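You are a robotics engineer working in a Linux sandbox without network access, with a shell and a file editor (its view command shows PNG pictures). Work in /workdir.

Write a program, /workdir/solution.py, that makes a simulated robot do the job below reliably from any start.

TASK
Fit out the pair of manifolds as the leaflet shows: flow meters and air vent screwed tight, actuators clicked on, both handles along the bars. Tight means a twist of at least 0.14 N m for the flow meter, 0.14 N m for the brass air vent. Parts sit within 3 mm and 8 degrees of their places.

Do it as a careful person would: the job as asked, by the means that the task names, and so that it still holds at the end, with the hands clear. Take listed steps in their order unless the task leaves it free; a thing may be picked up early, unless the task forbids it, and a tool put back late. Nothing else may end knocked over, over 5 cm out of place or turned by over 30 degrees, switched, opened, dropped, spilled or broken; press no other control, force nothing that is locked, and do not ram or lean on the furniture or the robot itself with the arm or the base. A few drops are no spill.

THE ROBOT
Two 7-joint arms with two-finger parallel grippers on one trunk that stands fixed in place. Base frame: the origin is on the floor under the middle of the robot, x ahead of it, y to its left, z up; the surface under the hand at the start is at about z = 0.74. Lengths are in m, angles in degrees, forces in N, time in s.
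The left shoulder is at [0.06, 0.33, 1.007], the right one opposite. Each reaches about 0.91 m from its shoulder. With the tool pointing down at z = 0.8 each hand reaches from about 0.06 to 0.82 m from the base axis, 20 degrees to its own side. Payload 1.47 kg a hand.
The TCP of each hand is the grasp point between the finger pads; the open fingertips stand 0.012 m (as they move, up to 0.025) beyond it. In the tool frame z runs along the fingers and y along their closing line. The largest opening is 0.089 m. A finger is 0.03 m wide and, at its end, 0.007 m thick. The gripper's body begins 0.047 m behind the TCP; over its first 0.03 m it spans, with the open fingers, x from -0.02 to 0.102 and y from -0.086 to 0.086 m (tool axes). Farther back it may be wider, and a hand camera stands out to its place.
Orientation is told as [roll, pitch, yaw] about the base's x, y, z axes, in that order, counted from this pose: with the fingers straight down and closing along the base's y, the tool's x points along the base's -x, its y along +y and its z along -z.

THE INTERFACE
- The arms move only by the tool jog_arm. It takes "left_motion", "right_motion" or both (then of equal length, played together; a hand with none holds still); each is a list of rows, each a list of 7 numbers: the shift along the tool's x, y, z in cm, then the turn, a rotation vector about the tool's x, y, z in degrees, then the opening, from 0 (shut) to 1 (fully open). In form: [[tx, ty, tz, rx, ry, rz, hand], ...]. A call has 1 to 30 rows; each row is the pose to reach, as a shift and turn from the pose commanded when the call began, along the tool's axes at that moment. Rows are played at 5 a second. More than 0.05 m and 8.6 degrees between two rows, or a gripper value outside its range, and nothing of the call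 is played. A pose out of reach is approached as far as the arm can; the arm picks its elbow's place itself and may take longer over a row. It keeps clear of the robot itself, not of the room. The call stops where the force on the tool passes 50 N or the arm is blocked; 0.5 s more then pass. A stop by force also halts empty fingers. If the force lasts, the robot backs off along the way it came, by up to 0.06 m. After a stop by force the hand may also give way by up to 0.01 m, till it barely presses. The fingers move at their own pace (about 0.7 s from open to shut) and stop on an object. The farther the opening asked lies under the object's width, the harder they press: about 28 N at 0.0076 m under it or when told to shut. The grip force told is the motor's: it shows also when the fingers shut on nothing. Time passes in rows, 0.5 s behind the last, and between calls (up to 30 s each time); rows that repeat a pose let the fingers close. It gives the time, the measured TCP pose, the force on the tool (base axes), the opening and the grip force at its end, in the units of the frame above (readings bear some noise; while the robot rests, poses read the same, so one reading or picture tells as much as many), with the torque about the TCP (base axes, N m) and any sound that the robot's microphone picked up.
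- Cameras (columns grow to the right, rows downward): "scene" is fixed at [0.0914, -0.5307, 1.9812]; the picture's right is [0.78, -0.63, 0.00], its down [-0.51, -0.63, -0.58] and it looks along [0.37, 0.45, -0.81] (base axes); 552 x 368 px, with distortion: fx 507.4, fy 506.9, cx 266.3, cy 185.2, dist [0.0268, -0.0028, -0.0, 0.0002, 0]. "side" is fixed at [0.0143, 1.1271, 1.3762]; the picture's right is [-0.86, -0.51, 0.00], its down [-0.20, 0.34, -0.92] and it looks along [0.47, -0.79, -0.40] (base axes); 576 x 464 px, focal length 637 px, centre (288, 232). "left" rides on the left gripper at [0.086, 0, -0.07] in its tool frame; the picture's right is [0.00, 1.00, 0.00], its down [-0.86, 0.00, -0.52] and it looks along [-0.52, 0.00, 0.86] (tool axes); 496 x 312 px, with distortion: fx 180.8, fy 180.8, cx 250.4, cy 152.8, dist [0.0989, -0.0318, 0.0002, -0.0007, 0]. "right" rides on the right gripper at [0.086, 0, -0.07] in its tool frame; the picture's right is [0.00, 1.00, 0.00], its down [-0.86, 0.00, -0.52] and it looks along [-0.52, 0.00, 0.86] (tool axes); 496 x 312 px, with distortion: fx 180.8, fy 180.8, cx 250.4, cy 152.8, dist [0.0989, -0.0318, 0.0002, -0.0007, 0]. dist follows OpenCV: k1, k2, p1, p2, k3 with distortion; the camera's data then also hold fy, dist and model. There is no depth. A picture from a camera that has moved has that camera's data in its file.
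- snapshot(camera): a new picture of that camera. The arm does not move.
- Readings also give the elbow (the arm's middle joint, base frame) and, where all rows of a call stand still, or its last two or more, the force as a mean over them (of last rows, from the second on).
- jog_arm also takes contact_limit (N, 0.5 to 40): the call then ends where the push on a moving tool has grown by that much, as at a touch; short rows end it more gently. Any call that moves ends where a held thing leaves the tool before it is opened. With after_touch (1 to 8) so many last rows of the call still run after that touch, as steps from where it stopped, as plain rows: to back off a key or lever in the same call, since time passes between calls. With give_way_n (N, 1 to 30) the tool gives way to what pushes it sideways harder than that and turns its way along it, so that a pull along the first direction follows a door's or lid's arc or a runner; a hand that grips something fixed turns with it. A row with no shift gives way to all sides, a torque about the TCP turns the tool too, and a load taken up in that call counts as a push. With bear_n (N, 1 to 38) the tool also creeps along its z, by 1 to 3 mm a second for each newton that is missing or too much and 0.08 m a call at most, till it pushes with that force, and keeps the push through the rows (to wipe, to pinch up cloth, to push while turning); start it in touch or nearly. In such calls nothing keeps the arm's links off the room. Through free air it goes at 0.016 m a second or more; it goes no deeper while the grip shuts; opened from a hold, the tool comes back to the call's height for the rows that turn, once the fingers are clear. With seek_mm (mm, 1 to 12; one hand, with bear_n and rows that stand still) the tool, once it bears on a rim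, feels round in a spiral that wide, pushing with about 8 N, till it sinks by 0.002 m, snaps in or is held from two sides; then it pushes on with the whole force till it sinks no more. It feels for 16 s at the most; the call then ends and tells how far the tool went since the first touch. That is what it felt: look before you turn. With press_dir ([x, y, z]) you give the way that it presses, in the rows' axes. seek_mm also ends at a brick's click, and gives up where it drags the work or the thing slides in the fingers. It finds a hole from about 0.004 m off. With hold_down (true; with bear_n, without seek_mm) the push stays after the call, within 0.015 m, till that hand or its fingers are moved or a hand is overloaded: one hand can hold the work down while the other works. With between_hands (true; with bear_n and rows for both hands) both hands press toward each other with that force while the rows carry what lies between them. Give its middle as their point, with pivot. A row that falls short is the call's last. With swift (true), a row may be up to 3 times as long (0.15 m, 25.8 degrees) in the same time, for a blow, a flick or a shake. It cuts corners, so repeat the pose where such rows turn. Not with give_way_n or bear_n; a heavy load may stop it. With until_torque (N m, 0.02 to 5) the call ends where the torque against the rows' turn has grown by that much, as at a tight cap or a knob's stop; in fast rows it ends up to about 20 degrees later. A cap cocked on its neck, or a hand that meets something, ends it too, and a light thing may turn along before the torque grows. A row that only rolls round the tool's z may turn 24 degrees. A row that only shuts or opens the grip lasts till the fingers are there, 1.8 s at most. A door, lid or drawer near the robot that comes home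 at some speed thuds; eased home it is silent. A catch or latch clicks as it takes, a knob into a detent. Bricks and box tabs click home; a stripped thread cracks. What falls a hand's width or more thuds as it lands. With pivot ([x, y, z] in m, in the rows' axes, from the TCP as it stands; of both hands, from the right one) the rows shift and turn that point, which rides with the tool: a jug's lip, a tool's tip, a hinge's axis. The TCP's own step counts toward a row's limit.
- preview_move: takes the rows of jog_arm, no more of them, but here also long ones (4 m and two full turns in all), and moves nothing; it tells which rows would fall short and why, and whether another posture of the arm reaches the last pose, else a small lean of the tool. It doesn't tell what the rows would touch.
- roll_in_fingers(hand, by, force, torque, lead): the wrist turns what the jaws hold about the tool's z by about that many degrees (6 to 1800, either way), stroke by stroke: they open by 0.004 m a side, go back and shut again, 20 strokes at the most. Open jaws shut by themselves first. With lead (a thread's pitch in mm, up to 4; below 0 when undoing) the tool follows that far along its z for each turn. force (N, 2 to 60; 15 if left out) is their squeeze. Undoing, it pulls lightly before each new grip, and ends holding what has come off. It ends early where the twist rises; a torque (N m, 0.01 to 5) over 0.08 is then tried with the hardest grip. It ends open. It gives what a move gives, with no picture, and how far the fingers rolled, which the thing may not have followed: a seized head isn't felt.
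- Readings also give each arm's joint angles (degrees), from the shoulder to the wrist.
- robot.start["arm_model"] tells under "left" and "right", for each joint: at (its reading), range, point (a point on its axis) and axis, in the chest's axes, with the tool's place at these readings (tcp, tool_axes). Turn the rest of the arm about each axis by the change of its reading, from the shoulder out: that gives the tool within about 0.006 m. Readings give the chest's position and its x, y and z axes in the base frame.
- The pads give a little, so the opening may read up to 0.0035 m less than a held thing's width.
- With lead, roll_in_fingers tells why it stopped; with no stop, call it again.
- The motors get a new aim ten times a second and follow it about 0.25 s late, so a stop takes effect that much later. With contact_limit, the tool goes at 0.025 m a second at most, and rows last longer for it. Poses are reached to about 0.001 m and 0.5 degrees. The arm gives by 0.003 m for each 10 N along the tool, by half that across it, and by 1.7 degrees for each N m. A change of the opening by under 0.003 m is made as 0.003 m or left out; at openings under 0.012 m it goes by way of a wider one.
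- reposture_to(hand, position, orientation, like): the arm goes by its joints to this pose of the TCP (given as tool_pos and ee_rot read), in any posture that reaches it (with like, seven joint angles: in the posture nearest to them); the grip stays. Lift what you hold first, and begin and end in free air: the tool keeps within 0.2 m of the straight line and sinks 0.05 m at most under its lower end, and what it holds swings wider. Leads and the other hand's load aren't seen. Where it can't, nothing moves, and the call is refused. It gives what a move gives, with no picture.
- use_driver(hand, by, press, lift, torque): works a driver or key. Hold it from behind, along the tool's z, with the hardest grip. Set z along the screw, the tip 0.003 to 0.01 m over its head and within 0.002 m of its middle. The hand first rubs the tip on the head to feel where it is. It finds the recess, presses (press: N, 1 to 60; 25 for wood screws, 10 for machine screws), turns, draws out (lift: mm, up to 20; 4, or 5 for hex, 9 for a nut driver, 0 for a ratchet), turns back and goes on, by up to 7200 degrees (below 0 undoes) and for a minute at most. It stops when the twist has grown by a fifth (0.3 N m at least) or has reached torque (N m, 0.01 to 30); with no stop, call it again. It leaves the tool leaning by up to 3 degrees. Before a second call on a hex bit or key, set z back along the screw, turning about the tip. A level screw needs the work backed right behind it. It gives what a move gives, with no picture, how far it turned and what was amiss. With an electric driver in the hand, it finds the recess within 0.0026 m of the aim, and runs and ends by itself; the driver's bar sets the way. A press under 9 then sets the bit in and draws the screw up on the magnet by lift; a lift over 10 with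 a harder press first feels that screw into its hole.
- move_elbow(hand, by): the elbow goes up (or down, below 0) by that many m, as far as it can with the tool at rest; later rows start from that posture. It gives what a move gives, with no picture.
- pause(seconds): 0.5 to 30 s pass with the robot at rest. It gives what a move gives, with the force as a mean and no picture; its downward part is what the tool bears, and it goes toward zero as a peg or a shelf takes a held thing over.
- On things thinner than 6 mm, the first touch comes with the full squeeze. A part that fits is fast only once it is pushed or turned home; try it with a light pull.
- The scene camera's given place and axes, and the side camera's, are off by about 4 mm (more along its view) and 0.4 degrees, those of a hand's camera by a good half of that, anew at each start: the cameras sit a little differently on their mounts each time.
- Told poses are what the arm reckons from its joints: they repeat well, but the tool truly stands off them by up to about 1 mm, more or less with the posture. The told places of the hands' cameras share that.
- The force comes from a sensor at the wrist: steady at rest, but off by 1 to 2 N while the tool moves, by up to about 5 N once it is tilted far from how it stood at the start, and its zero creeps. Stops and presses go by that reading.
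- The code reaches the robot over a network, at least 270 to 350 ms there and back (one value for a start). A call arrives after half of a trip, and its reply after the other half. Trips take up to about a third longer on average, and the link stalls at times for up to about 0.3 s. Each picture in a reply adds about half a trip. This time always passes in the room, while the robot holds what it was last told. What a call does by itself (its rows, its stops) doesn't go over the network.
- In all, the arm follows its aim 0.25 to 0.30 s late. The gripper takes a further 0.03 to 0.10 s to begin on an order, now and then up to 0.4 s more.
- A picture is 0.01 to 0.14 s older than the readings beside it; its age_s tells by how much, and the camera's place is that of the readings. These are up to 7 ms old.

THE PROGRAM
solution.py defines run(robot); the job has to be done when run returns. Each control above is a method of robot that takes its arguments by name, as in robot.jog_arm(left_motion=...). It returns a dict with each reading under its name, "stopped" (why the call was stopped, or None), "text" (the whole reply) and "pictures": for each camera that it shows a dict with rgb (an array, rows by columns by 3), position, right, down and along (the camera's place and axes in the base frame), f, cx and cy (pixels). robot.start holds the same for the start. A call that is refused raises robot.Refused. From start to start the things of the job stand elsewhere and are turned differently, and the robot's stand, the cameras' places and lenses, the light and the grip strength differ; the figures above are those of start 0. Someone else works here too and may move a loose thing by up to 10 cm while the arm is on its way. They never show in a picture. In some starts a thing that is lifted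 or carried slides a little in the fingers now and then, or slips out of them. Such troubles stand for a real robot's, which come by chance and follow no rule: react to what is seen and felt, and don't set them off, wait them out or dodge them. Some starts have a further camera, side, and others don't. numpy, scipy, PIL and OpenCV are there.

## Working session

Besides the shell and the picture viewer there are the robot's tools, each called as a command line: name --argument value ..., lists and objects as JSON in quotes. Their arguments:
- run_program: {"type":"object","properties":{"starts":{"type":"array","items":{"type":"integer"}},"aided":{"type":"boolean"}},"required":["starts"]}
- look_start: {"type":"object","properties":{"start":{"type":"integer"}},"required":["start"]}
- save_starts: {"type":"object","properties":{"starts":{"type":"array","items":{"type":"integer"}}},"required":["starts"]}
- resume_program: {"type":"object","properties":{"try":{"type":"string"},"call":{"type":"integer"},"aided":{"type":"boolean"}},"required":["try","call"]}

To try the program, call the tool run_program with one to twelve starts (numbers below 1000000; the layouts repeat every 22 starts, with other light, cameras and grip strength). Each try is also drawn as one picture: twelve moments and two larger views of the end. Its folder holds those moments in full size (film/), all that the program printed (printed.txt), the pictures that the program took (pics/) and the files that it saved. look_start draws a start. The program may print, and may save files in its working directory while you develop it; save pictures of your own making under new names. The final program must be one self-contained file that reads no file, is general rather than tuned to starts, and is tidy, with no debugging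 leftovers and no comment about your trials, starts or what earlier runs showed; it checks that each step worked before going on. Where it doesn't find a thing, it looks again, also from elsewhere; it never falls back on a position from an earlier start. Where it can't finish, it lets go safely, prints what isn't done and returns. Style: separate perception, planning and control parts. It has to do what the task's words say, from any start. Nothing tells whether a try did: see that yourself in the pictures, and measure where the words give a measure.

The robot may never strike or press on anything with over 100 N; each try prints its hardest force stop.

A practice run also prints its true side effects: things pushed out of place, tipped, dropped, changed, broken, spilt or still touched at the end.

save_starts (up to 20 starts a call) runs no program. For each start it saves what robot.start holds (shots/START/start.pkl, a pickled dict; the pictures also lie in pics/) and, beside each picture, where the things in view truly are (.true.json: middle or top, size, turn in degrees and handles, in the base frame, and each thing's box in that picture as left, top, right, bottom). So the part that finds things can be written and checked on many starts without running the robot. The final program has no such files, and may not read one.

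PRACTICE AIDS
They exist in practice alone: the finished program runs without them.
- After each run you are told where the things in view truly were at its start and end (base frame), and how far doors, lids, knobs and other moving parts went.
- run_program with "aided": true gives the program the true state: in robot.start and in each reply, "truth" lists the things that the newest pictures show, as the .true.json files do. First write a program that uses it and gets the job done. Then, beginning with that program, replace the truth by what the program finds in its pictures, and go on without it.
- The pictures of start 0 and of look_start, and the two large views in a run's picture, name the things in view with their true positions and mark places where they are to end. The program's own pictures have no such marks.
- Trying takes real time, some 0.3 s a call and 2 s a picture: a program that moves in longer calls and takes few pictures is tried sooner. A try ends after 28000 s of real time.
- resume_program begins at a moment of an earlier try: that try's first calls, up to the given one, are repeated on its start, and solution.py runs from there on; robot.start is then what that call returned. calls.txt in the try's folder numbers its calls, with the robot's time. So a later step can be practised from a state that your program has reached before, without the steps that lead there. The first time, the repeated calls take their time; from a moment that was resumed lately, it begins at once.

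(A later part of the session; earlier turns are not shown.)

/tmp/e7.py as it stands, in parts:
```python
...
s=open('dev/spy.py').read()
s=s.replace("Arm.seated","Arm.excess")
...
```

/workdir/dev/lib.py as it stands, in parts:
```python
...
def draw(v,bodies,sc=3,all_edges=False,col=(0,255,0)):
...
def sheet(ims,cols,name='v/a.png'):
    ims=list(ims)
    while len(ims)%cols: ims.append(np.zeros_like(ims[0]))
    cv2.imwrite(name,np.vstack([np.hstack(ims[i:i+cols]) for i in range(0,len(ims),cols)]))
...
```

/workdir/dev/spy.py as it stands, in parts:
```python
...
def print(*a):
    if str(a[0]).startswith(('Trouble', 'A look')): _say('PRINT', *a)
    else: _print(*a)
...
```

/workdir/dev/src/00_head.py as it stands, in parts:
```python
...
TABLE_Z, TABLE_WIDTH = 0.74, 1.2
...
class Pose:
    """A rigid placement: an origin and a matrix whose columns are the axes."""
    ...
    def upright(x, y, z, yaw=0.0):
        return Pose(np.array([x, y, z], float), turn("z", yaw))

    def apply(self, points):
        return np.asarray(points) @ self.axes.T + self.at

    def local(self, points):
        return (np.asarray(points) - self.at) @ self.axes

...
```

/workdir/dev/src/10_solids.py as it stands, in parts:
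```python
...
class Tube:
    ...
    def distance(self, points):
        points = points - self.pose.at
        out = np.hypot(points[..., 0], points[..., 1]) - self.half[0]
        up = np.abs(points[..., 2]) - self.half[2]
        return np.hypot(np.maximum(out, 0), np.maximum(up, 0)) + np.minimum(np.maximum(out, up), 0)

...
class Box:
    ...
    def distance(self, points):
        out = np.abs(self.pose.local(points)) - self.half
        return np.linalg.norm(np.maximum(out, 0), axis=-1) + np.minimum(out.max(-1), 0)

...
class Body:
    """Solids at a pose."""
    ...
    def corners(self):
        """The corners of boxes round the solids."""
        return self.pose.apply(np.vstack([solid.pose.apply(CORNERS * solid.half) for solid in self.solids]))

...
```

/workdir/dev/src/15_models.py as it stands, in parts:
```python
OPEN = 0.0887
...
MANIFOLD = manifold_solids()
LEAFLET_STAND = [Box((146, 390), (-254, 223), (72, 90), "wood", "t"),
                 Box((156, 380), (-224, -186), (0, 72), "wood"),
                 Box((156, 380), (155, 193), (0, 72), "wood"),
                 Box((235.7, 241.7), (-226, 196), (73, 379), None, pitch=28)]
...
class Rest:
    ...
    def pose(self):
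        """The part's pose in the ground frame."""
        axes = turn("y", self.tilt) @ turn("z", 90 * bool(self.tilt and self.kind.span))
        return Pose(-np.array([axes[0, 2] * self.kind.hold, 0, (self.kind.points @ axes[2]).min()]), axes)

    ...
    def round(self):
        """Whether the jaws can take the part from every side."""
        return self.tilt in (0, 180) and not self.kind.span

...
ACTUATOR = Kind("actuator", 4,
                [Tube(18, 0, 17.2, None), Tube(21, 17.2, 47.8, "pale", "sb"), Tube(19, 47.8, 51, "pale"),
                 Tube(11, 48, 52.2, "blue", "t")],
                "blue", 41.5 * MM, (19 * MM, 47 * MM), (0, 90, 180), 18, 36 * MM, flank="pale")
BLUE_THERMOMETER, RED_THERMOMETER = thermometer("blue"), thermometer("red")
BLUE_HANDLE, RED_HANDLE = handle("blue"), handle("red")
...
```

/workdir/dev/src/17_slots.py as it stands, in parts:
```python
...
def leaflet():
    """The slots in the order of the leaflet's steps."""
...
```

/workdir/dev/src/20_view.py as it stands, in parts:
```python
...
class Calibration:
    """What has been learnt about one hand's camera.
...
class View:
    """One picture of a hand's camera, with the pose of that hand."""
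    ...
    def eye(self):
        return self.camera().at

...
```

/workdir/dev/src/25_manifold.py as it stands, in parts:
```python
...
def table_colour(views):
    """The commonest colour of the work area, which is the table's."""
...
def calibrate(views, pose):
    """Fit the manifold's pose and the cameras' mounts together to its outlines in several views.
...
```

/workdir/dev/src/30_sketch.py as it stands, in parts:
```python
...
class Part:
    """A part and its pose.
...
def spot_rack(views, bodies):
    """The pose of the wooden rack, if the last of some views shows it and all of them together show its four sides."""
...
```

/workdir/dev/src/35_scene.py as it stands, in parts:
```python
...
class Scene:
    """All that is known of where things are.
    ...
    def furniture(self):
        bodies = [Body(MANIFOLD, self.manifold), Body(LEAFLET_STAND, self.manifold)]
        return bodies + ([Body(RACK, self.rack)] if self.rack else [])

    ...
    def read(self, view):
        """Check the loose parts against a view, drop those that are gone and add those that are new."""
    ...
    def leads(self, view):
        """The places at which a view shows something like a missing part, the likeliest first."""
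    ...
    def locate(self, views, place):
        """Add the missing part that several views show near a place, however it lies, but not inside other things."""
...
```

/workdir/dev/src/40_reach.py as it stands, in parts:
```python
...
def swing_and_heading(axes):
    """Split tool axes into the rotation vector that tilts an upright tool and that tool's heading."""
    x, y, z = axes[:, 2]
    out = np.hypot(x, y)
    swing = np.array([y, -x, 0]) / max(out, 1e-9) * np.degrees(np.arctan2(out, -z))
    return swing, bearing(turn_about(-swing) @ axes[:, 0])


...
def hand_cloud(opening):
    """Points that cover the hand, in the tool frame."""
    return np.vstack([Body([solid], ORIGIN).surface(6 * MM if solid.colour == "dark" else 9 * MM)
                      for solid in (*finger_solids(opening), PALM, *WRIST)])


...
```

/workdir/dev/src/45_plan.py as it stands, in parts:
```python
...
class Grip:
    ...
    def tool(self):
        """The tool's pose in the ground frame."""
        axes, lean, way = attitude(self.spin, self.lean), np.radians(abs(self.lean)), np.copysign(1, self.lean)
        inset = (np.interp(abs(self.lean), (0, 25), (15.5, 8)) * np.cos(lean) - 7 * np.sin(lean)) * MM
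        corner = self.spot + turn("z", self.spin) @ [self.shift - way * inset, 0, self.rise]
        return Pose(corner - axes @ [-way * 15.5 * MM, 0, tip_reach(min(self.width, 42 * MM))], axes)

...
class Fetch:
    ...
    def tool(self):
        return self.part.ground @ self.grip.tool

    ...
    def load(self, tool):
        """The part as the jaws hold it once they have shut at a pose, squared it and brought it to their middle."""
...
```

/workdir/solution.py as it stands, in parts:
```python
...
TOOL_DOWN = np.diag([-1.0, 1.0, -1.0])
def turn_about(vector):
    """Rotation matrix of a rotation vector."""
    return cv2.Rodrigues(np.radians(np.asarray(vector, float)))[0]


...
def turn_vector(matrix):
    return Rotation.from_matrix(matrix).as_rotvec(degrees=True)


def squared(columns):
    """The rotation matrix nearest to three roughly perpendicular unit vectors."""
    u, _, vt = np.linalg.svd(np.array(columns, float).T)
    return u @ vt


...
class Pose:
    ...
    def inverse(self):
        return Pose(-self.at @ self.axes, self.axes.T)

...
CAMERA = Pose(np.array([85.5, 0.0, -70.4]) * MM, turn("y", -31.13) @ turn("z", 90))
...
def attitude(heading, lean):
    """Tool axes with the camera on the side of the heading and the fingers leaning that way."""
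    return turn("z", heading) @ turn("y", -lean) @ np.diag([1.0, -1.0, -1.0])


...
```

```bash
cd /workdir && export OMP_NUM_THREADS=1; cat > /tmp/chk.py <<'E'
import json
exec(open('/workdir/dev/lib.py').read())
d='runs/035_start97/pics/'
man=Pose.upright(0.655,0.025,TABLE_Z)
def V(n):
    j=json.load(open(d+n+'.json')); j['rgb']=cv2.imread(d+n+'.png')[...,::-1]; return View(j,OPEN,Calibration())
card=Body(LEAFLET_STAND[3:],man)
print(card.corners().round(3))
ims=[]
for n in '642_left 686_left 708_left 712_left 714_left 732_left 742_left 749_left 763_left 777_left 779_left 783_right'.split():
    v=V(n); pts=v.tool.apply(hand_cloud(OPEN)); g=card.distance(pts)
    print(n,v.tool.at.round(3),np.round(swing_and_heading(v.tool.axes)[0],1),round(swing_and_heading(v.tool.axes)[1]),'gap',round(g.min()*1000,1),'at tool',v.tool.local(pts[g.argmin()]).round(3), 'base',pts[g.argmin()].round(3))
    ims.append(cv2.resize(draw(v,[Body(LEAFLET_STAND,man)],sc=2,all_edges=True),None,fx=0.65,fy=0.65,interpolation=cv2.INTER_AREA))
sheet(ims,3)
E
python /tmp/chk.py
```

```text
[[ 0.819 -0.201  0.832]
 [ 0.963 -0.201  1.102]
 [ 0.819  0.221  0.832]
 [ 0.963  0.221  1.102]
 [ 0.825 -0.201  0.83 ]
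 [ 0.968 -0.201  1.1  ]
 [ 0.825  0.221  0.83 ]
 [ 0.968  0.221  1.1  ]]
642_left [0.727 0.244 0.856] [-0.  0.  0.] 56 gap 43.1 at tool [0.015 0.051 0.012] base [0.778 0.228 0.844]
686_left [0.773 0.249 0.863] [ -3.2 -27.6   0. ] -7 gap 41.0 at tool [0.015 0.044 0.012] base [0.788 0.203 0.86 ]
708_left [0.718 0.303 0.946] [ -1.5 -29.9   0. ] -3 gap 130.1 at tool [0.015 0.051 0.012] base [0.735 0.251 0.944]
712_left [0.837 0.23  0.939] [ -3.6 -27.6   0. ] -7 gap 21.0 at tool [0.015 0.044 0.012] base [0.85  0.184 0.935]
714_left [0.709 0.256 0.936] [0.1 0.  0. ] 58 gap 97.3 at tool [0.016 0.051 0.012] base [0.76  0.242 0.924]
732_left [0.733 0.194 0.945] [ -6.3 -32.1   0. ] -11 gap 103.9 at tool [ 0.016 -0.048  0.012] base [0.762 0.237 0.943]
742_left [0.763 0.185 0.86 ] [  0.2 -20.    0. ] 0 gap 43.4 at tool [0.016 0.051 0.012] base [0.782 0.133 0.854]
749_left [0.778 0.184 0.806] [  0.2 -20.    0. ] 0 gap 7.5 at tool [ 0.096  0.012 -0.064] base [0.846 0.172 0.899]
763_left [0.605 0.055 0.927] [-17.2 -10.    0. ] -60 gap 183.0 at tool [ 0.015 -0.051  0.012] base [0.659 0.065 0.921]
777_left [0.868 0.245 0.937] [-25.5 -31.9   0. ] -39 gap 17.5 at tool [0.016 0.044 0.012] base [0.855 0.198 0.938]
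779_left [0.818 0.184 0.949] [ 14.8 -38.2   0. ] 21 gap 24.4 at tool [0.016 0.051 0.012] base [0.854 0.144 0.951]
783_right [ 0.67  -0.283  0.857] [-0.  -0.2  0. ] -34 gap 119.2 at tool [ 0.015 -0.051  0.012] base [ 0.711 -0.249  0.845]
```

View /workdir/v/a.png

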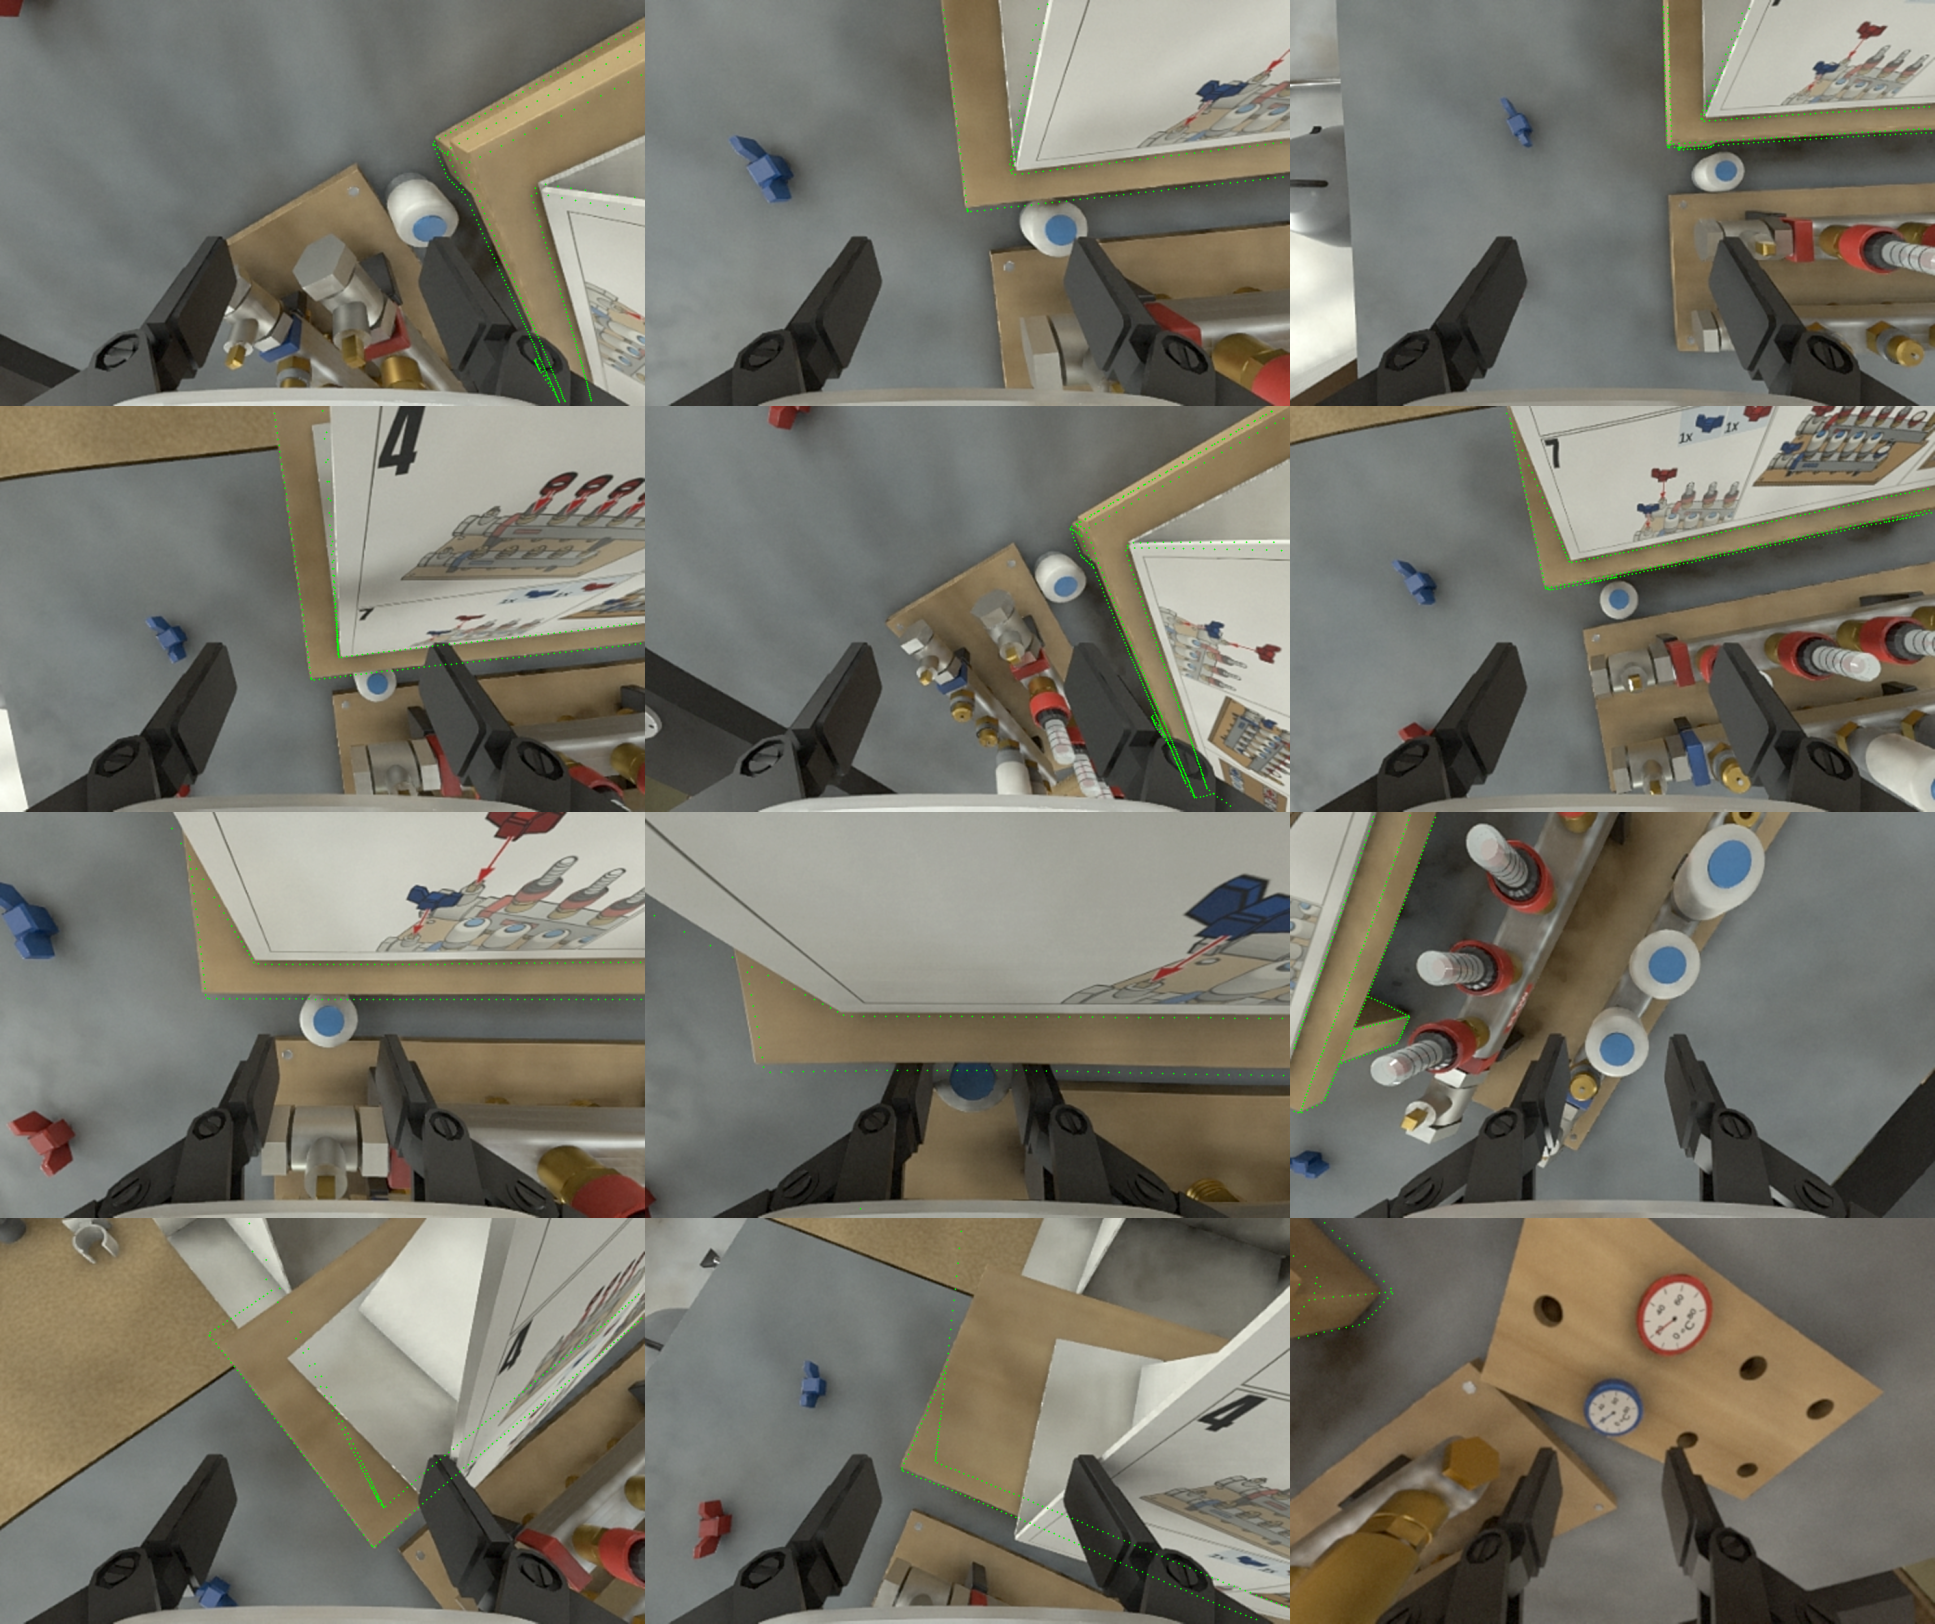

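```bash
cd /workdir && python - <<'E'
import glob,json
src=''.join(open(f).read() for f in sorted(glob.glob('dev/src/*.py')))
j=json.load(open('runs/035_start97/pics/779_left.json'))
src+=f'''
def run(robot):
    print(robot.start["text"]); print(list(robot.start))
    def shots(tag):
        for cam in ("left","side"):
            try:
                r=robot.snapshot(camera=cam); cv2.imwrite(f"d_{{tag}}_{{cam}}.png",r["pictures"][cam]["rgb"][...,::-1])
            except Exception as e: print(e)
    shots("0")
    r=robot.pause(seconds=6); print(r["text"])
    shots("1")
    tool=lambda r:Pose(np.array(r["left_tool_pos"]),Rotation.from_euler("xyz",r["left_ee_rot"],degrees=True).as_matrix()@TOOL_DOWN)
    j={j!r}
    goal=Pose(np.array(j["position"]),squared([j[n] for n in ("right","down","along")]))@CAMERA.inverse()
    aim=tool(r); ends=[np.r_[t.at,swing_and_heading(t.axes)[0],swing_and_heading(t.axes)[1]] for t in (aim,goal)]
    for k,v in enumerate(np.linspace(*ends,15)[1:]):
        p=Pose(v[:3],turn_about(v[3:6])@attitude(v[6],0)); s=aim.inverse()@p
        r=robot.jog_arm(left_motion=[np.r_[s.at*100,turn_vector(s.axes),1].tolist()]); aim=p
        print(k,r["stopped"],np.round((tool(r).at-p.at)*1000,1),r["left_ft_force"],r["left_joint angles"],[l for l in r["text"].splitlines() if "heard" in l])
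        if k%2: shots(f"s{{k:02d}}")
'''
open('solution.py','w').write(src)
E
```

```text
(no output)
```

resume_program --try "035_start97" --call 713

```text
start 97: the program ran to its end; ended at 1607 s after 33 calls; force stops 0; side effects: none; picture: runs/036_start97/film.png
truly, at the start (base frame, m): red lock ring middle [0.73, 0.28, 0.747], turned -116.0 degrees; red lock ring middle [0.67, 0.263, 0.747], turned -89.0 degrees; red lock ring middle [0.89, 0.282, 0.747], turned -86.0 degrees; red lock ring middle [0.883, 0.343, 0.747], turned -104.0 degrees; red thermometer middle [0.701, -0.347, 0.764], turned -63.0 degrees; red butterfly handle middle [0.655, 0.439, 0.752], turned 27.0 degrees; blue thermometer middle [0.67, -0.284, 0.764], turned -63.0 degrees; blue butterfly handle middle [0.844, 0.418, 0.752], turned 23.0 degrees; flow meter middle [0.549, -0.345, 0.785], turned -63.0 degrees; valve actuator middle [0.499, 0.314, 0.766], turned -96.0 degrees; flow meter middle [0.607, -0.316, 0.785], turned -48.0 degrees; valve actuator middle [0.564, 0.348, 0.766], turned -87.0 degrees; flow meter middle [0.581, -0.407, 0.785], turned -33.0 degrees; valve actuator middle [0.773, 0.185, 0.766], turned -65.0 degrees; flow meter middle [0.639, -0.378, 0.785], turned -18.0 degrees; valve actuator middle [0.572, 0.255, 0.766], turned -75.0 degrees
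truly, at the end (base frame, m): red lock ring middle [0.706, -0.064, 0.863], turned -101.0 degrees; red lock ring middle [0.705, -0.005, 0.863], turned -30.0 degrees; red lock ring middle [0.705, 0.115, 0.863], turned -101.0 degrees; red lock ring middle [0.705, 0.056, 0.863], turned -164.0 degrees; red thermometer middle [0.701, -0.347, 0.764], turned -63.0 degrees; red butterfly handle middle [0.655, 0.439, 0.752], turned 27.0 degrees; blue thermometer middle [0.67, -0.284, 0.764], turned -63.0 degrees; blue butterfly handle middle [0.844, 0.418, 0.752], turned 23.0 degrees; flow meter middle [0.705, 0.055, 0.87], turned -179.0 degrees; valve actuator middle [0.605, -0.065, 0.849], turned -127.0 degrees; flow meter middle [0.705, -0.005, 0.87], turned 180.0 degrees; valve actuator middle [0.605, -0.005, 0.849], turned -149.0 degrees; flow meter middle [0.705, -0.065, 0.87], turned -168.0 degrees; valve actuator middle [0.605, 0.055, 0.849], turned -123.0 degrees; flow meter middle [0.705, 0.115, 0.87], turned -172.0 degrees; brass air vent middle [0.705, -0.185, 0.869], turned 152.0 degrees
taken
['stopped', 'text', 'time', 'left_tool_pos', 'left_ee_rot', 'left_ft_force', 'left_wrist_torque', 'left_opening', 'left_grasp_force', 'left_joint angles', 'left_elbow', 'right_tool_pos', 'right_ee_rot', 'right_ft_force', 'right_wrist_torque', 'right_opening', 'right_grasp_force', 'right_joint angles', 'right_elbow', 'chest position', 'chest axes', 'taken', 'pictures', 'arm_model']
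time: 1581.1
left_tool_pos: [0.8666, 0.2453, 0.9365]
left_ee_rot: [0.1, 40.9, 141.5]
left_ft_force: [-0.4, -1.3, 1.2]
left_mean force: [-0.29, -1.28, 1.13]
left_wrist_torque: [0.25, 0.01, 0.21]
left_opening: 0.0885
left_grasp_force: 0.0
left_joint angles: [-6.7, 54.5, 15.6, 56.6, 19.7, 38.8, -51.7]
left_elbow: [0.328, 0.3472, 1.1361]
right_tool_pos: [0.4203, -0.4201, 1.0298]
right_ee_rot: [0.2, 0.0, 179.9]
right_ft_force: [-1.5, 1.0, 1.2]
right_mean force: [-1.41, 0.97, 1.16]
right_wrist_torque: [-0.13, -0.24, -0.01]
right_opening: 0.0889
right_grasp_force: 0.0
right_joint angles: [-4.8, -21.1, -7.8, 127.3, -3.1, 73.6, -11.1]
right_elbow: [0.003, -0.3321, 1.299]
chest position: [0.0001, 0.0003, 1.0071]
chest axes: [[1.0, 0.0, 0.0], [0.0, 1.0, 0.0], [0.0, 0.0, 1.0]]
0 None [-0.1  0.7  0.1] [-0.6, -1.3, 1.3] [-4.5, 52.5, 12.8, 59.3, 18.9, 37.0, -46.0] []
1 None [-0.4  0.7  1.4] [-0.5, -1.3, 1.3] [-2.0, 50.2, 9.8, 62.5, 18.1, 34.6, -40.0] []
2 None [-0.7  0.4  0.2] [-0.3, -1.1, 1.4] [0.7, 48.5, 6.7, 65.2, 17.1, 32.4, -33.9] []
3 None [-0.4  0.4 -0.1] [-0.4, -1.4, 1.4] [3.9, 47.4, 3.0, 66.6, 15.7, 31.6, -26.9] []
4 None [-0.9  0.2 -1. ] [-1.1, -0.8, 2.6] [7.2, 46.2, -0.7, 68.9, 14.2, 30.0, -20.5] []
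5 None [-1.   0.1  0.5] [-0.5, -0.8, 1.2] [10.9, 45.2, -4.8, 70.4, 12.6, 29.3, -13.3] []
6 None [-0.3  0.3  0.4] [-0.4, -1.2, 1.8] [14.4, 44.9, -8.8, 71.1, 11.0, 29.1, -6.4] []
7 None [-0.7  0.3  0.4] [-0.2, -1.1, 1.3] [18.1, 44.3, -12.8, 72.8, 9.4, 28.0, 0.4] []
8 None [-0.5  0.5  0.8] [-0.8, -0.8, 1.7] [21.9, 44.4, -17.1, 73.2, 7.9, 28.5, 7.8] []
9 None [-0.6  0.5  0.1] [-0.6, -0.5, 2.2] [25.8, 44.4, -21.4, 74.3, 6.3, 28.1, 14.7] []
10 None [-0.7  0.4  0.5] [-0.2, -1.2, 2.1] [29.6, 44.9, -25.6, 74.8, 4.7, 28.6, 21.5] []
11 None [-0.7  0.6  0.5] [-0.3, -1.4, 1.6] [33.4, 45.4, -29.8, 75.6, 3.4, 28.6, 28.4] []
12 None [-0.5 -0.  -0.4] [-0.2, -0.8, 2.2] [37.0, 46.5, -33.7, 75.7, 2.1, 29.4, 35.1] []
13 None [-0.5  0.2 -0.5] [0.1, -1.0, 1.9] [40.3, 47.5, -37.4, 75.9, 1.2, 30.2, 41.3] []
```

```bash
cd /workdir && cp dev/solution_035.py solution.py; ls runs/036_start97; python - <<'E'
import cv2,numpy as np
d='runs/036_start97/'
ims=[]
for t in '0 1 s01 s03 s05 s07 s09 s13'.split():
    a=cv2.imread(d+f'd_{t}_left.png'); b=cv2.imread(d+f'd_{t}_side.png')
    b=cv2.resize(b,(496,int(b.shape[0]*496/b.shape[1]))) if b is not None else a*0
    im=np.vstack([a,b]); im=(255*(im/255)**0.7).astype(np.uint8); cv2.putText(im,t,(3,16),0,0.6,(255,255,0),2); ims.append(im)
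cv2.imwrite('v/a.png',np.vstack([np.hstack(ims[i:i+4]) for i in range(0,8,4)]))
E
```

```text
calls.txt
d_0_left.png
d_0_side.png
d_1_left.png
d_1_side.png
d_s01_left.png
d_s01_side.png
d_s03_left.png
d_s03_side.png
d_s05_left.png
d_s05_side.png
d_s07_left.png
d_s07_side.png
d_s09_left.png
d_s09_side.png
d_s11_left.png
d_s11_side.png
d_s13_left.png
d_s13_side.png
film
film.png
pics
printed.txt
solution.py
```

View /workdir/v/a.png

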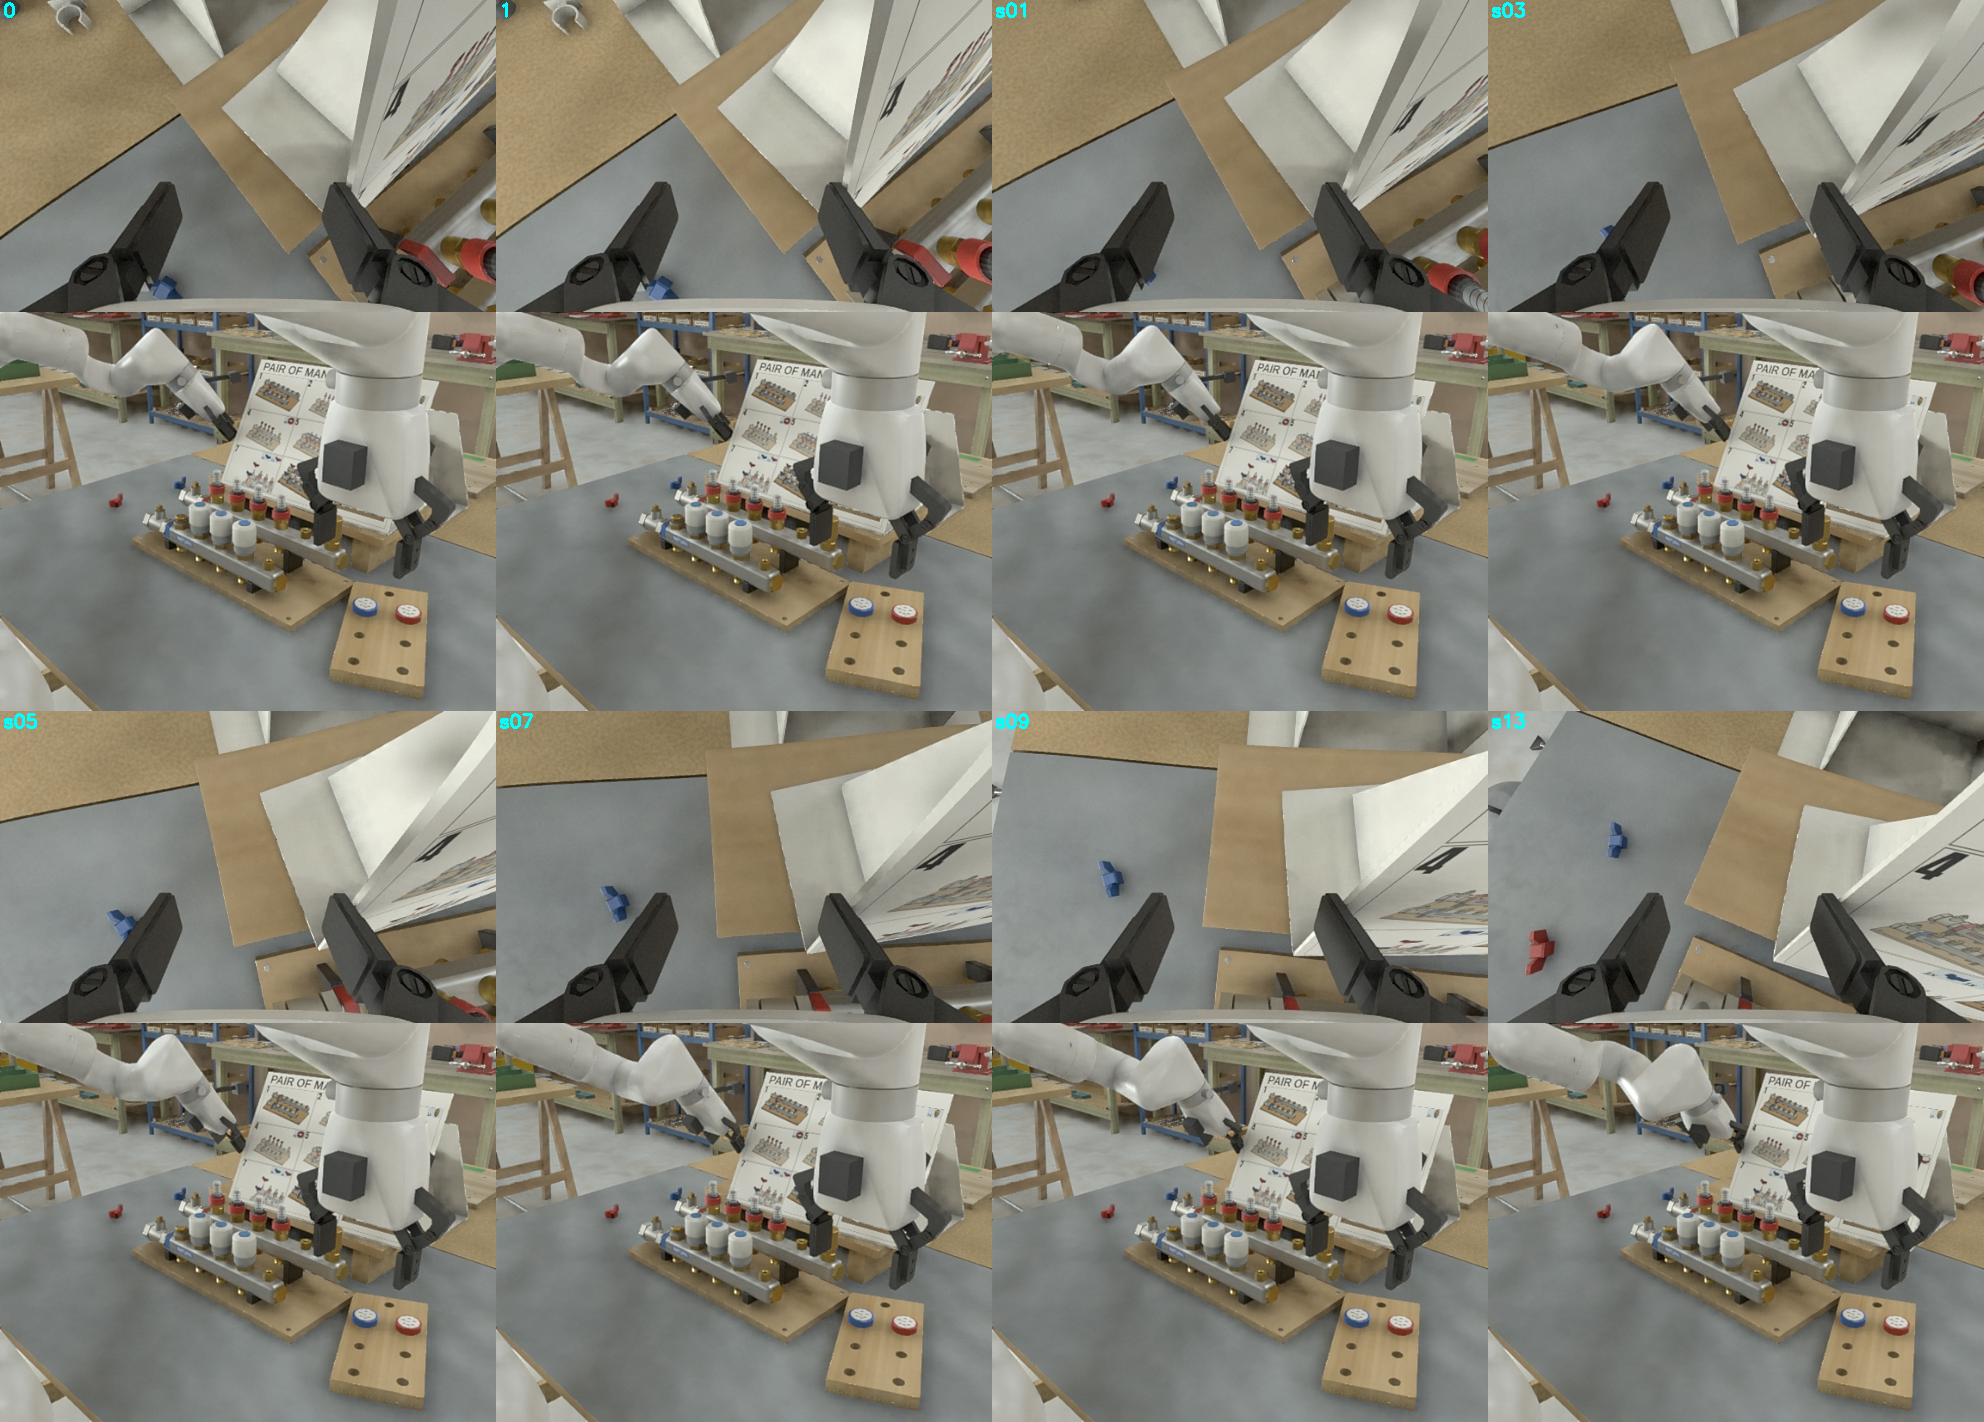

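```bash
cd /workdir && export OMP_NUM_THREADS=1; cat dev/src/30_sketch.py | sed -n 1,175p; cat > /tmp/chk.py <<'E'
import json
exec(open('/workdir/dev/lib.py').read())
d='runs/035_start97/pics/'
man=Pose.upright(0.655,0.025,TABLE_Z)
def V(n):
    j=json.load(open(d+n+'.json')); j['rgb']=cv2.imread(d+n+'.png')[...,::-1]; return View(j,OPEN,Calibration())
card=Body(LEAFLET_STAND[3:],man); v=V('777_left')
print([(round(o*1000),round(card.distance(v.tool.apply(hand_cloud(o))).min()*1000,1)) for o in np.linspace(0,OPEN,7)])
for n in ('725_left','749_left','625_left'):
    v=V(n); pts=v.tool.apply(hand_cloud(0.0505)); sw,h=swing_and_heading(v.tool.axes)
    for b in (Body(MANIFOLD,man),Body(LEAFLET_STAND,man)):
        g=b.distance(pts); print(n,v.tool.at.round(4),sw.round(1),round(h),'gap',round(g.min()*1000,1),v.tool.local(pts[g.argmin()]).round(3))
E
python /tmp/chk.py
```

```text
@dataclass(eq=False)
class Part:
    """A part and its pose.

    range is how near the camera was that last measured it, and seen the number
    of that look. A stray is a part that had to be searched for.
    """
    kind: Kind
    pose: Pose
    range: float = np.inf
    seen: int = 0
    stray: bool = False

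    @property
    def body(self):
        return Body(self.kind.solids, self.pose)

    @property
    def rest(self):
        return min(self.kind.rests, key=lambda rest: abs(rest.tilt - self.pose.tilt))

    @property
    def middle(self):
        return self.pose.apply(self.rest.mark)

    @property
    def centre(self):
        return self.pose.apply(self.kind.centre)

    @property
    def ground(self):
        return self.rest.ground(self.pose)

    @property
    def settled(self):
        """Whether the part lies in one of its rests, and does not lean on something."""
        agreement = np.abs(((self.ground @ self.rest.pose).axes * self.pose.axes).sum(0))
        return agreement[0 if self.kind.span else 2::2].min() > np.cos(np.radians(7))


@dataclass
class Match:
    """How a part bears out in the colours of a picture.

    gain is the area, in square millimetres, that it explains better than the
    known things do, and novelty that area's share of the whole. Of its pieces
    in its own colour, shown is the share that nothing hides and agreement the
    share that has the colour. spill is how much of that colour lies round it.
    """
    part: Part
    gain: float = 0.0
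    novelty: float = 0.0
    shown: float = 0.0
    agreement: float = 0.0
    spill: float = 0.0


LATTICE = np.array(sorted(product(range(-7, 8), repeat=3), key=np.linalg.norm)) / 7


def widen(image, pixels):
    return cv2.dilate(image.astype(np.float32), np.ones((2 * pixels + 1, 2 * pixels + 1)))


class Sketch:
    """What a view ought to show: for each pixel, the nearest known surface and how well its colour fits."""

    def __init__(self, view, bodies):
        self.view, self.eye, self.rays = view, view.eye, view.rays()
        self.depth = (TABLE_Z - self.eye[2]) / np.minimum(self.rays[..., 2], -1e-3)
        ground = self.eye[:2] + self.rays[..., :2] * self.depth[..., None]
        in_area = ((ground > WORK_AREA[0]) & (ground < WORK_AREA[1])).all(-1)
        self.fit = np.where(in_area, view.colours["table"], 1).astype(np.float32)
        for body in bodies:
            self.add(body)
        self.add(view.hand, HAND_MARGIN, coloured=False)

    def cast(self, body, grow=0.0):
        """The window round a body, and in it the depth and the number of the solid seen."""
        corners, size = body.corners(), np.array(self.depth.shape[::-1])
        ahead = self.view.camera().local(corners)[:, 2] > 0.005
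        low, high = np.zeros(2, int), size * ahead.any()
        if ahead.all():
            pixels = self.view.project(corners)
            margin = 4 + 0.05 * np.ptp(pixels, axis=0).max()
            low, high = np.clip([pixels.min(0) - margin, pixels.max(0) + margin], 0, size).astype(int)
        window = np.s_[low[1]:high[1], low[0]:high[0]]
        rays = self.rays[window]
        hits = body.hits(self.eye, rays.reshape(-1, 3), grow).reshape(len(body.solids), *rays.shape[:2])
        return window, hits.min(0), hits.argmin(0)

    def add(self, body, grow=0.0, coloured=True):
        for piece in body.pieces():
            window, depth, _ = self.cast(piece, grow)
            nearer, colour = depth < self.depth[window], piece.solids[0].colour
            self.depth[window][nearer] = depth[nearer]
            self.fit[window][nearer] = self.view.colours[colour][window][nearer] if colour and coloured else 1

    def on_level(self, pixel, z):
        """Where a pixel's ray meets the level z."""
        ray = sample(self.rays, np.array([pixel]))[0]
        return self.eye + ray * (z - self.eye[2]) / min(ray[2], -1e-3)

    def before(self, pixel, distance):
        """The point on a pixel's ray that lies a distance in front of what is known there."""
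        column, row = np.round(pixel).astype(int)
        ray = self.rays[row, column]
        return self.eye + ray * (self.depth[row, column] - distance / np.linalg.norm(ray))

    def judge(self, part):
        colours, colour = self.view.colours, part.rest.colour
        window, depth, number = self.cast(part.body)
        covered, shown = np.isfinite(depth), depth < self.depth[window]
        if not shown.any():
            return Match(part)
        evidence, counted, own = np.zeros(depth.shape), np.zeros_like(shown), np.zeros_like(shown)
        for k, solid in enumerate(part.kind.solids):
            if solid.colour:
                mask = covered & (number == k)
                evidence[mask] = colours[solid.colour][window][mask]
                counted |= mask & shown
                own |= mask & (solid.colour == colour)
        profit = (1.3 * evidence - self.fit[window] - 0.3)[counted]
        halo = widen(covered, 4) > widen(covered, 1)
        framed = self.view.inside(self.view.project(part.pose.apply(part.kind.points))).mean()
        return Match(part, gain=profit.sum() * (self.view.pixel_size(part.middle) / MM) ** 2,
                     novelty=profit.sum() / max(counted.sum(), 1),
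                     shown=framed * (own & shown).sum() / max(own.sum(), 1),
                     agreement=widen(colours[colour][window], 1)[own & shown].sum() / max((own & shown).sum(), 1),
                     spill=(colours[colour][window] * (self.fit[window] < 1))[halo].sum() / max(halo.sum(), 1))

    def gains(self, part, shifts):
        """The gain of a part after each of some small shifts."""
        (rows, columns), depth, number = self.cast(part.body)
        covered = np.isfinite(depth)
        if not covered.any():
            return np.zeros(len(shifts))
        moves = self.view.project(part.centre + shifts) - self.view.project(part.centre)
        pad = int(np.ceil(np.abs(moves).max()))
        window = np.s_[max(rows.start - pad, 0):rows.stop + pad, max(columns.start - pad, 0):columns.stop + pad]
        free = self.depth[window] > np.median(depth[covered]) - 15 * MM
        colours, gains = np.array([solid.colour or "" for solid in part.kind.solids]), 0
        for colour in set(colours) - {""}:
            profit = (1.3 * self.view.colours[colour][window] - self.fit[window] - 0.3) * free
            template = covered & (colours == colour)[number]
            gains = gains + cv2.matchTemplate(profit.astype(np.float32), template.astype(np.float32), cv2.TM_CCORR)
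        corner = np.array([columns.start - window[1].start, rows.start - window[0].start])
        return sample(gains, corner + moves, cv2.INTER_LINEAR) * (self.view.pixel_size(part.centre) / MM) ** 2

    def slide(self, part, reach):
        """A part moved on its level, by no more than reach, to where it explains most."""
        shifts = LATTICE[LATTICE[:, 2] == 0] * reach
        return Part(part.kind, part.pose.moved(shifts[self.gains(part, shifts).argmax()]))

    def blobs(self, colour):
        """The middles of the patches of a colour that nothing known explains, the largest first."""
        mask = ((self.view.colours[colour] > 0.5) & (self.fit < 0.5)).astype(np.uint8)
        mask = cv2.morphologyEx(mask, cv2.MORPH_OPEN, np.ones((2, 2), np.uint8))
        _, _, stats, middles = cv2.connectedComponentsWithStats(mask)
        depths = sample(self.depth.astype(np.float32), middles[1:], cv2.INTER_NEAREST)
        counts = stats[1:, cv2.CC_STAT_AREA]
        areas = counts * (depths / self.view.focal[0] / MM) ** 2
        return [middles[1 + k] for k in np.argsort(-areas)[:10] if areas[k] > 60 and counts[k] > 10]


def spot_rack(views, bodies):
    """The pose of the wooden rack, if the last of some views shows it and all of them together show its four sides."""
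    view = views[-1]
    sketch, level = Sketch(view, bodies), TABLE_Z + RACK_TOP * MM
    low = sketch.eye[2] + sketch.rays[..., 2] * sketch.depth < TABLE_Z + MM
    mask = (low & (view.colours["wood"] > 0.5) & (sketch.fit < 0.5)).astype(np.uint8)
    _, labels, stats, _ = cv2.connectedComponentsWithStats(cv2.morphologyEx(mask, cv2.MORPH_OPEN, np.ones((5, 5))))
    for label in 1 + np.argsort(-stats[1:, cv2.CC_STAT_AREA])[:3]:
[(0, np.float64(3.4)), (15, np.float64(-1.2)), (30, np.float64(-2.9)), (44, np.float64(-2.7)), (59, np.float64(2.2)), (74, np.float64(9.2)), (89, np.float64(17.5))]
725_left [0.7731 0.186  0.7867] [ 0.  -9.9  0. ] 180 gap 8.2 [ 0.075 -0.    -0.076]
725_left [0.7731 0.186  0.7867] [ 0.  -9.9  0. ] 180 gap 15.9 [-0.022  0.05  -0.047]
749_left [0.7783 0.1842 0.8062] [  0.2 -20.    0. ] 0 gap 6.9 [-0.056  0.    -0.082]
749_left [0.7783 0.1842 0.8062] [  0.2 -20.    0. ] 0 gap 7.5 [ 0.096  0.012 -0.064]
625_left [0.5732 0.2548 0.7843] [-0.1  0.   0. ] -45 gap 8.4 [0.016 0.025 0.022]
625_left [0.5732 0.2548 0.7843] [-0.1  0.   0. ] -45 gap 148.3 [ 0.108 -0.012 -0.085]
```

```bash
cd /workdir && export OMP_NUM_THREADS=1; cat > dev/load_try.py <<'E'
import json
def load_try(folder,x,y):
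    C={'left':Calibration(),'right':Calibration()}; V={}
    for f in sorted(glob.glob(f'/workdir/runs/{folder}/pics/*.json'),key=lambda f:int(f.split('/')[-1].split('_')[0])):
        n,h=f.split('/')[-1][:-5].split('_'); n=int(n)
        if n==0 or h not in C: continue
        d=json.load(open(f)); d['rgb']=cv2.imread(f[:-5]+'.png')[...,::-1]
        V[n]=View(d,OPEN,C[h]); V[n].side=h
    first={h:[v for v in V.values() if v.side==h][:4] for h in C}
    for h in C: C[h].table=table_colour(first[h][:1])
    man,share=calibrate(first['right']+first['left'],Pose.upright(x,y,TABLE_Z))
    return V,man
E
cat > /tmp/chk.py <<'E'
exec(open('/workdir/dev/lib.py').read()); exec(open('/workdir/dev/load_try.py').read())
V,man=load_try('035_start97',0.655,0.025)
sc=Scene(man); S=leaflet()
sc.fitted=[Part(s.kind,man@s.place) for s in S[:11]]
sc.rack=Pose.upright(0.655,-0.31,TABLE_Z,27)
sc.rack=spot_rack([V[n] for n in sorted(V)[:8] if V[n].side=='right'],sc.furniture()[:2]) or sc.rack
sc.loose=[Part(ACTUATOR,Pose.upright(0.773,0.185,TABLE_Z)),Part(RED_HANDLE,Pose.upright(0.655,0.439,TABLE_Z,27)),Part(BLUE_HANDLE,Pose.upright(0.844,0.418,TABLE_Z,23)),
 Part(RED_THERMOMETER,Pose.upright(0.701,-0.347,TABLE_Z+0.0105)),Part(BLUE_THERMOMETER,Pose.upright(0.67,-0.284,TABLE_Z+0.0105))]
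sc.upset=True
for n in (633,654,659,708):
    print(n,[p.round(3).tolist() for p in sc.leads(V[n])])
for ns in ((710,712,714),(682,686,689),(664,668,671),(675,677,679),(693,695,697),(699,701,704),(646,648,650)):
    k=len(sc.loose)
    # the place that the three views aim at
    A=sum(np.eye(3)-np.outer(V[n].told.axes[:,2],V[n].told.axes[:,2]) for n in ns); b=sum((np.eye(3)-np.outer(V[n].told.axes[:,2],V[n].told.axes[:,2]))@V[n].told.at for n in ns)
    print(ns,'aim',np.linalg.solve(A,b).round(3))
for place in sc.leads(V[708]):
    k=len(sc.loose); sc.locate([V[n] for n in (710,712,714)],place)
    print(place.round(3),[(p.pose.at.round(3),round(p.pose.tilt)) for p in sc.loose[k:]])
    if len(sc.loose)>k: ph=sc.loose.pop()
try: sheet([cv2.resize(draw(V[n],[ph.body],sc=2,all_edges=True),None,fx=0.7,fy=0.7,interpolation=cv2.INTER_AREA) for n in (708,710,712,714)],2)
except NameError: print('no phantom')
E
python /tmp/chk.py
```

```text
633 [[0.775, 0.224, 0.758], [0.614, 0.222, 0.764]]
654 []
659 [[0.804, -0.053, 0.761], [0.791, 0.013, 0.768], [0.803, 0.246, 0.777], [0.781, -0.103, 0.758], [0.725, -0.177, 0.768]]
708 [[0.89, 0.223, 0.845], [0.786, 0.025, 0.761], [0.893, 0.269, 0.758], [0.797, 0.075, 0.835], [0.817, 0.236, 0.768]]
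(710, 712, 714) aim [0.764 0.239 0.88 ]
(682, 686, 689) aim [0.761 0.251 0.79 ]
(664, 668, 671) aim [ 0.623 -0.119  0.797]
(675, 677, 679) aim [0.625 0.085 0.811]
(693, 695, 697) aim [ 0.633 -0.149  0.798]
(699, 701, 704) aim [ 0.646 -0.194  0.832]
(646, 648, 650) aim [0.596 0.226 0.77 ]
[0.89  0.223 0.845] [(array([0.917, 0.202, 0.889]), 159)]
[0.786 0.025 0.761] []
[0.893 0.269 0.758] []
[0.797 0.075 0.835] []
[0.817 0.236 0.768] []
```

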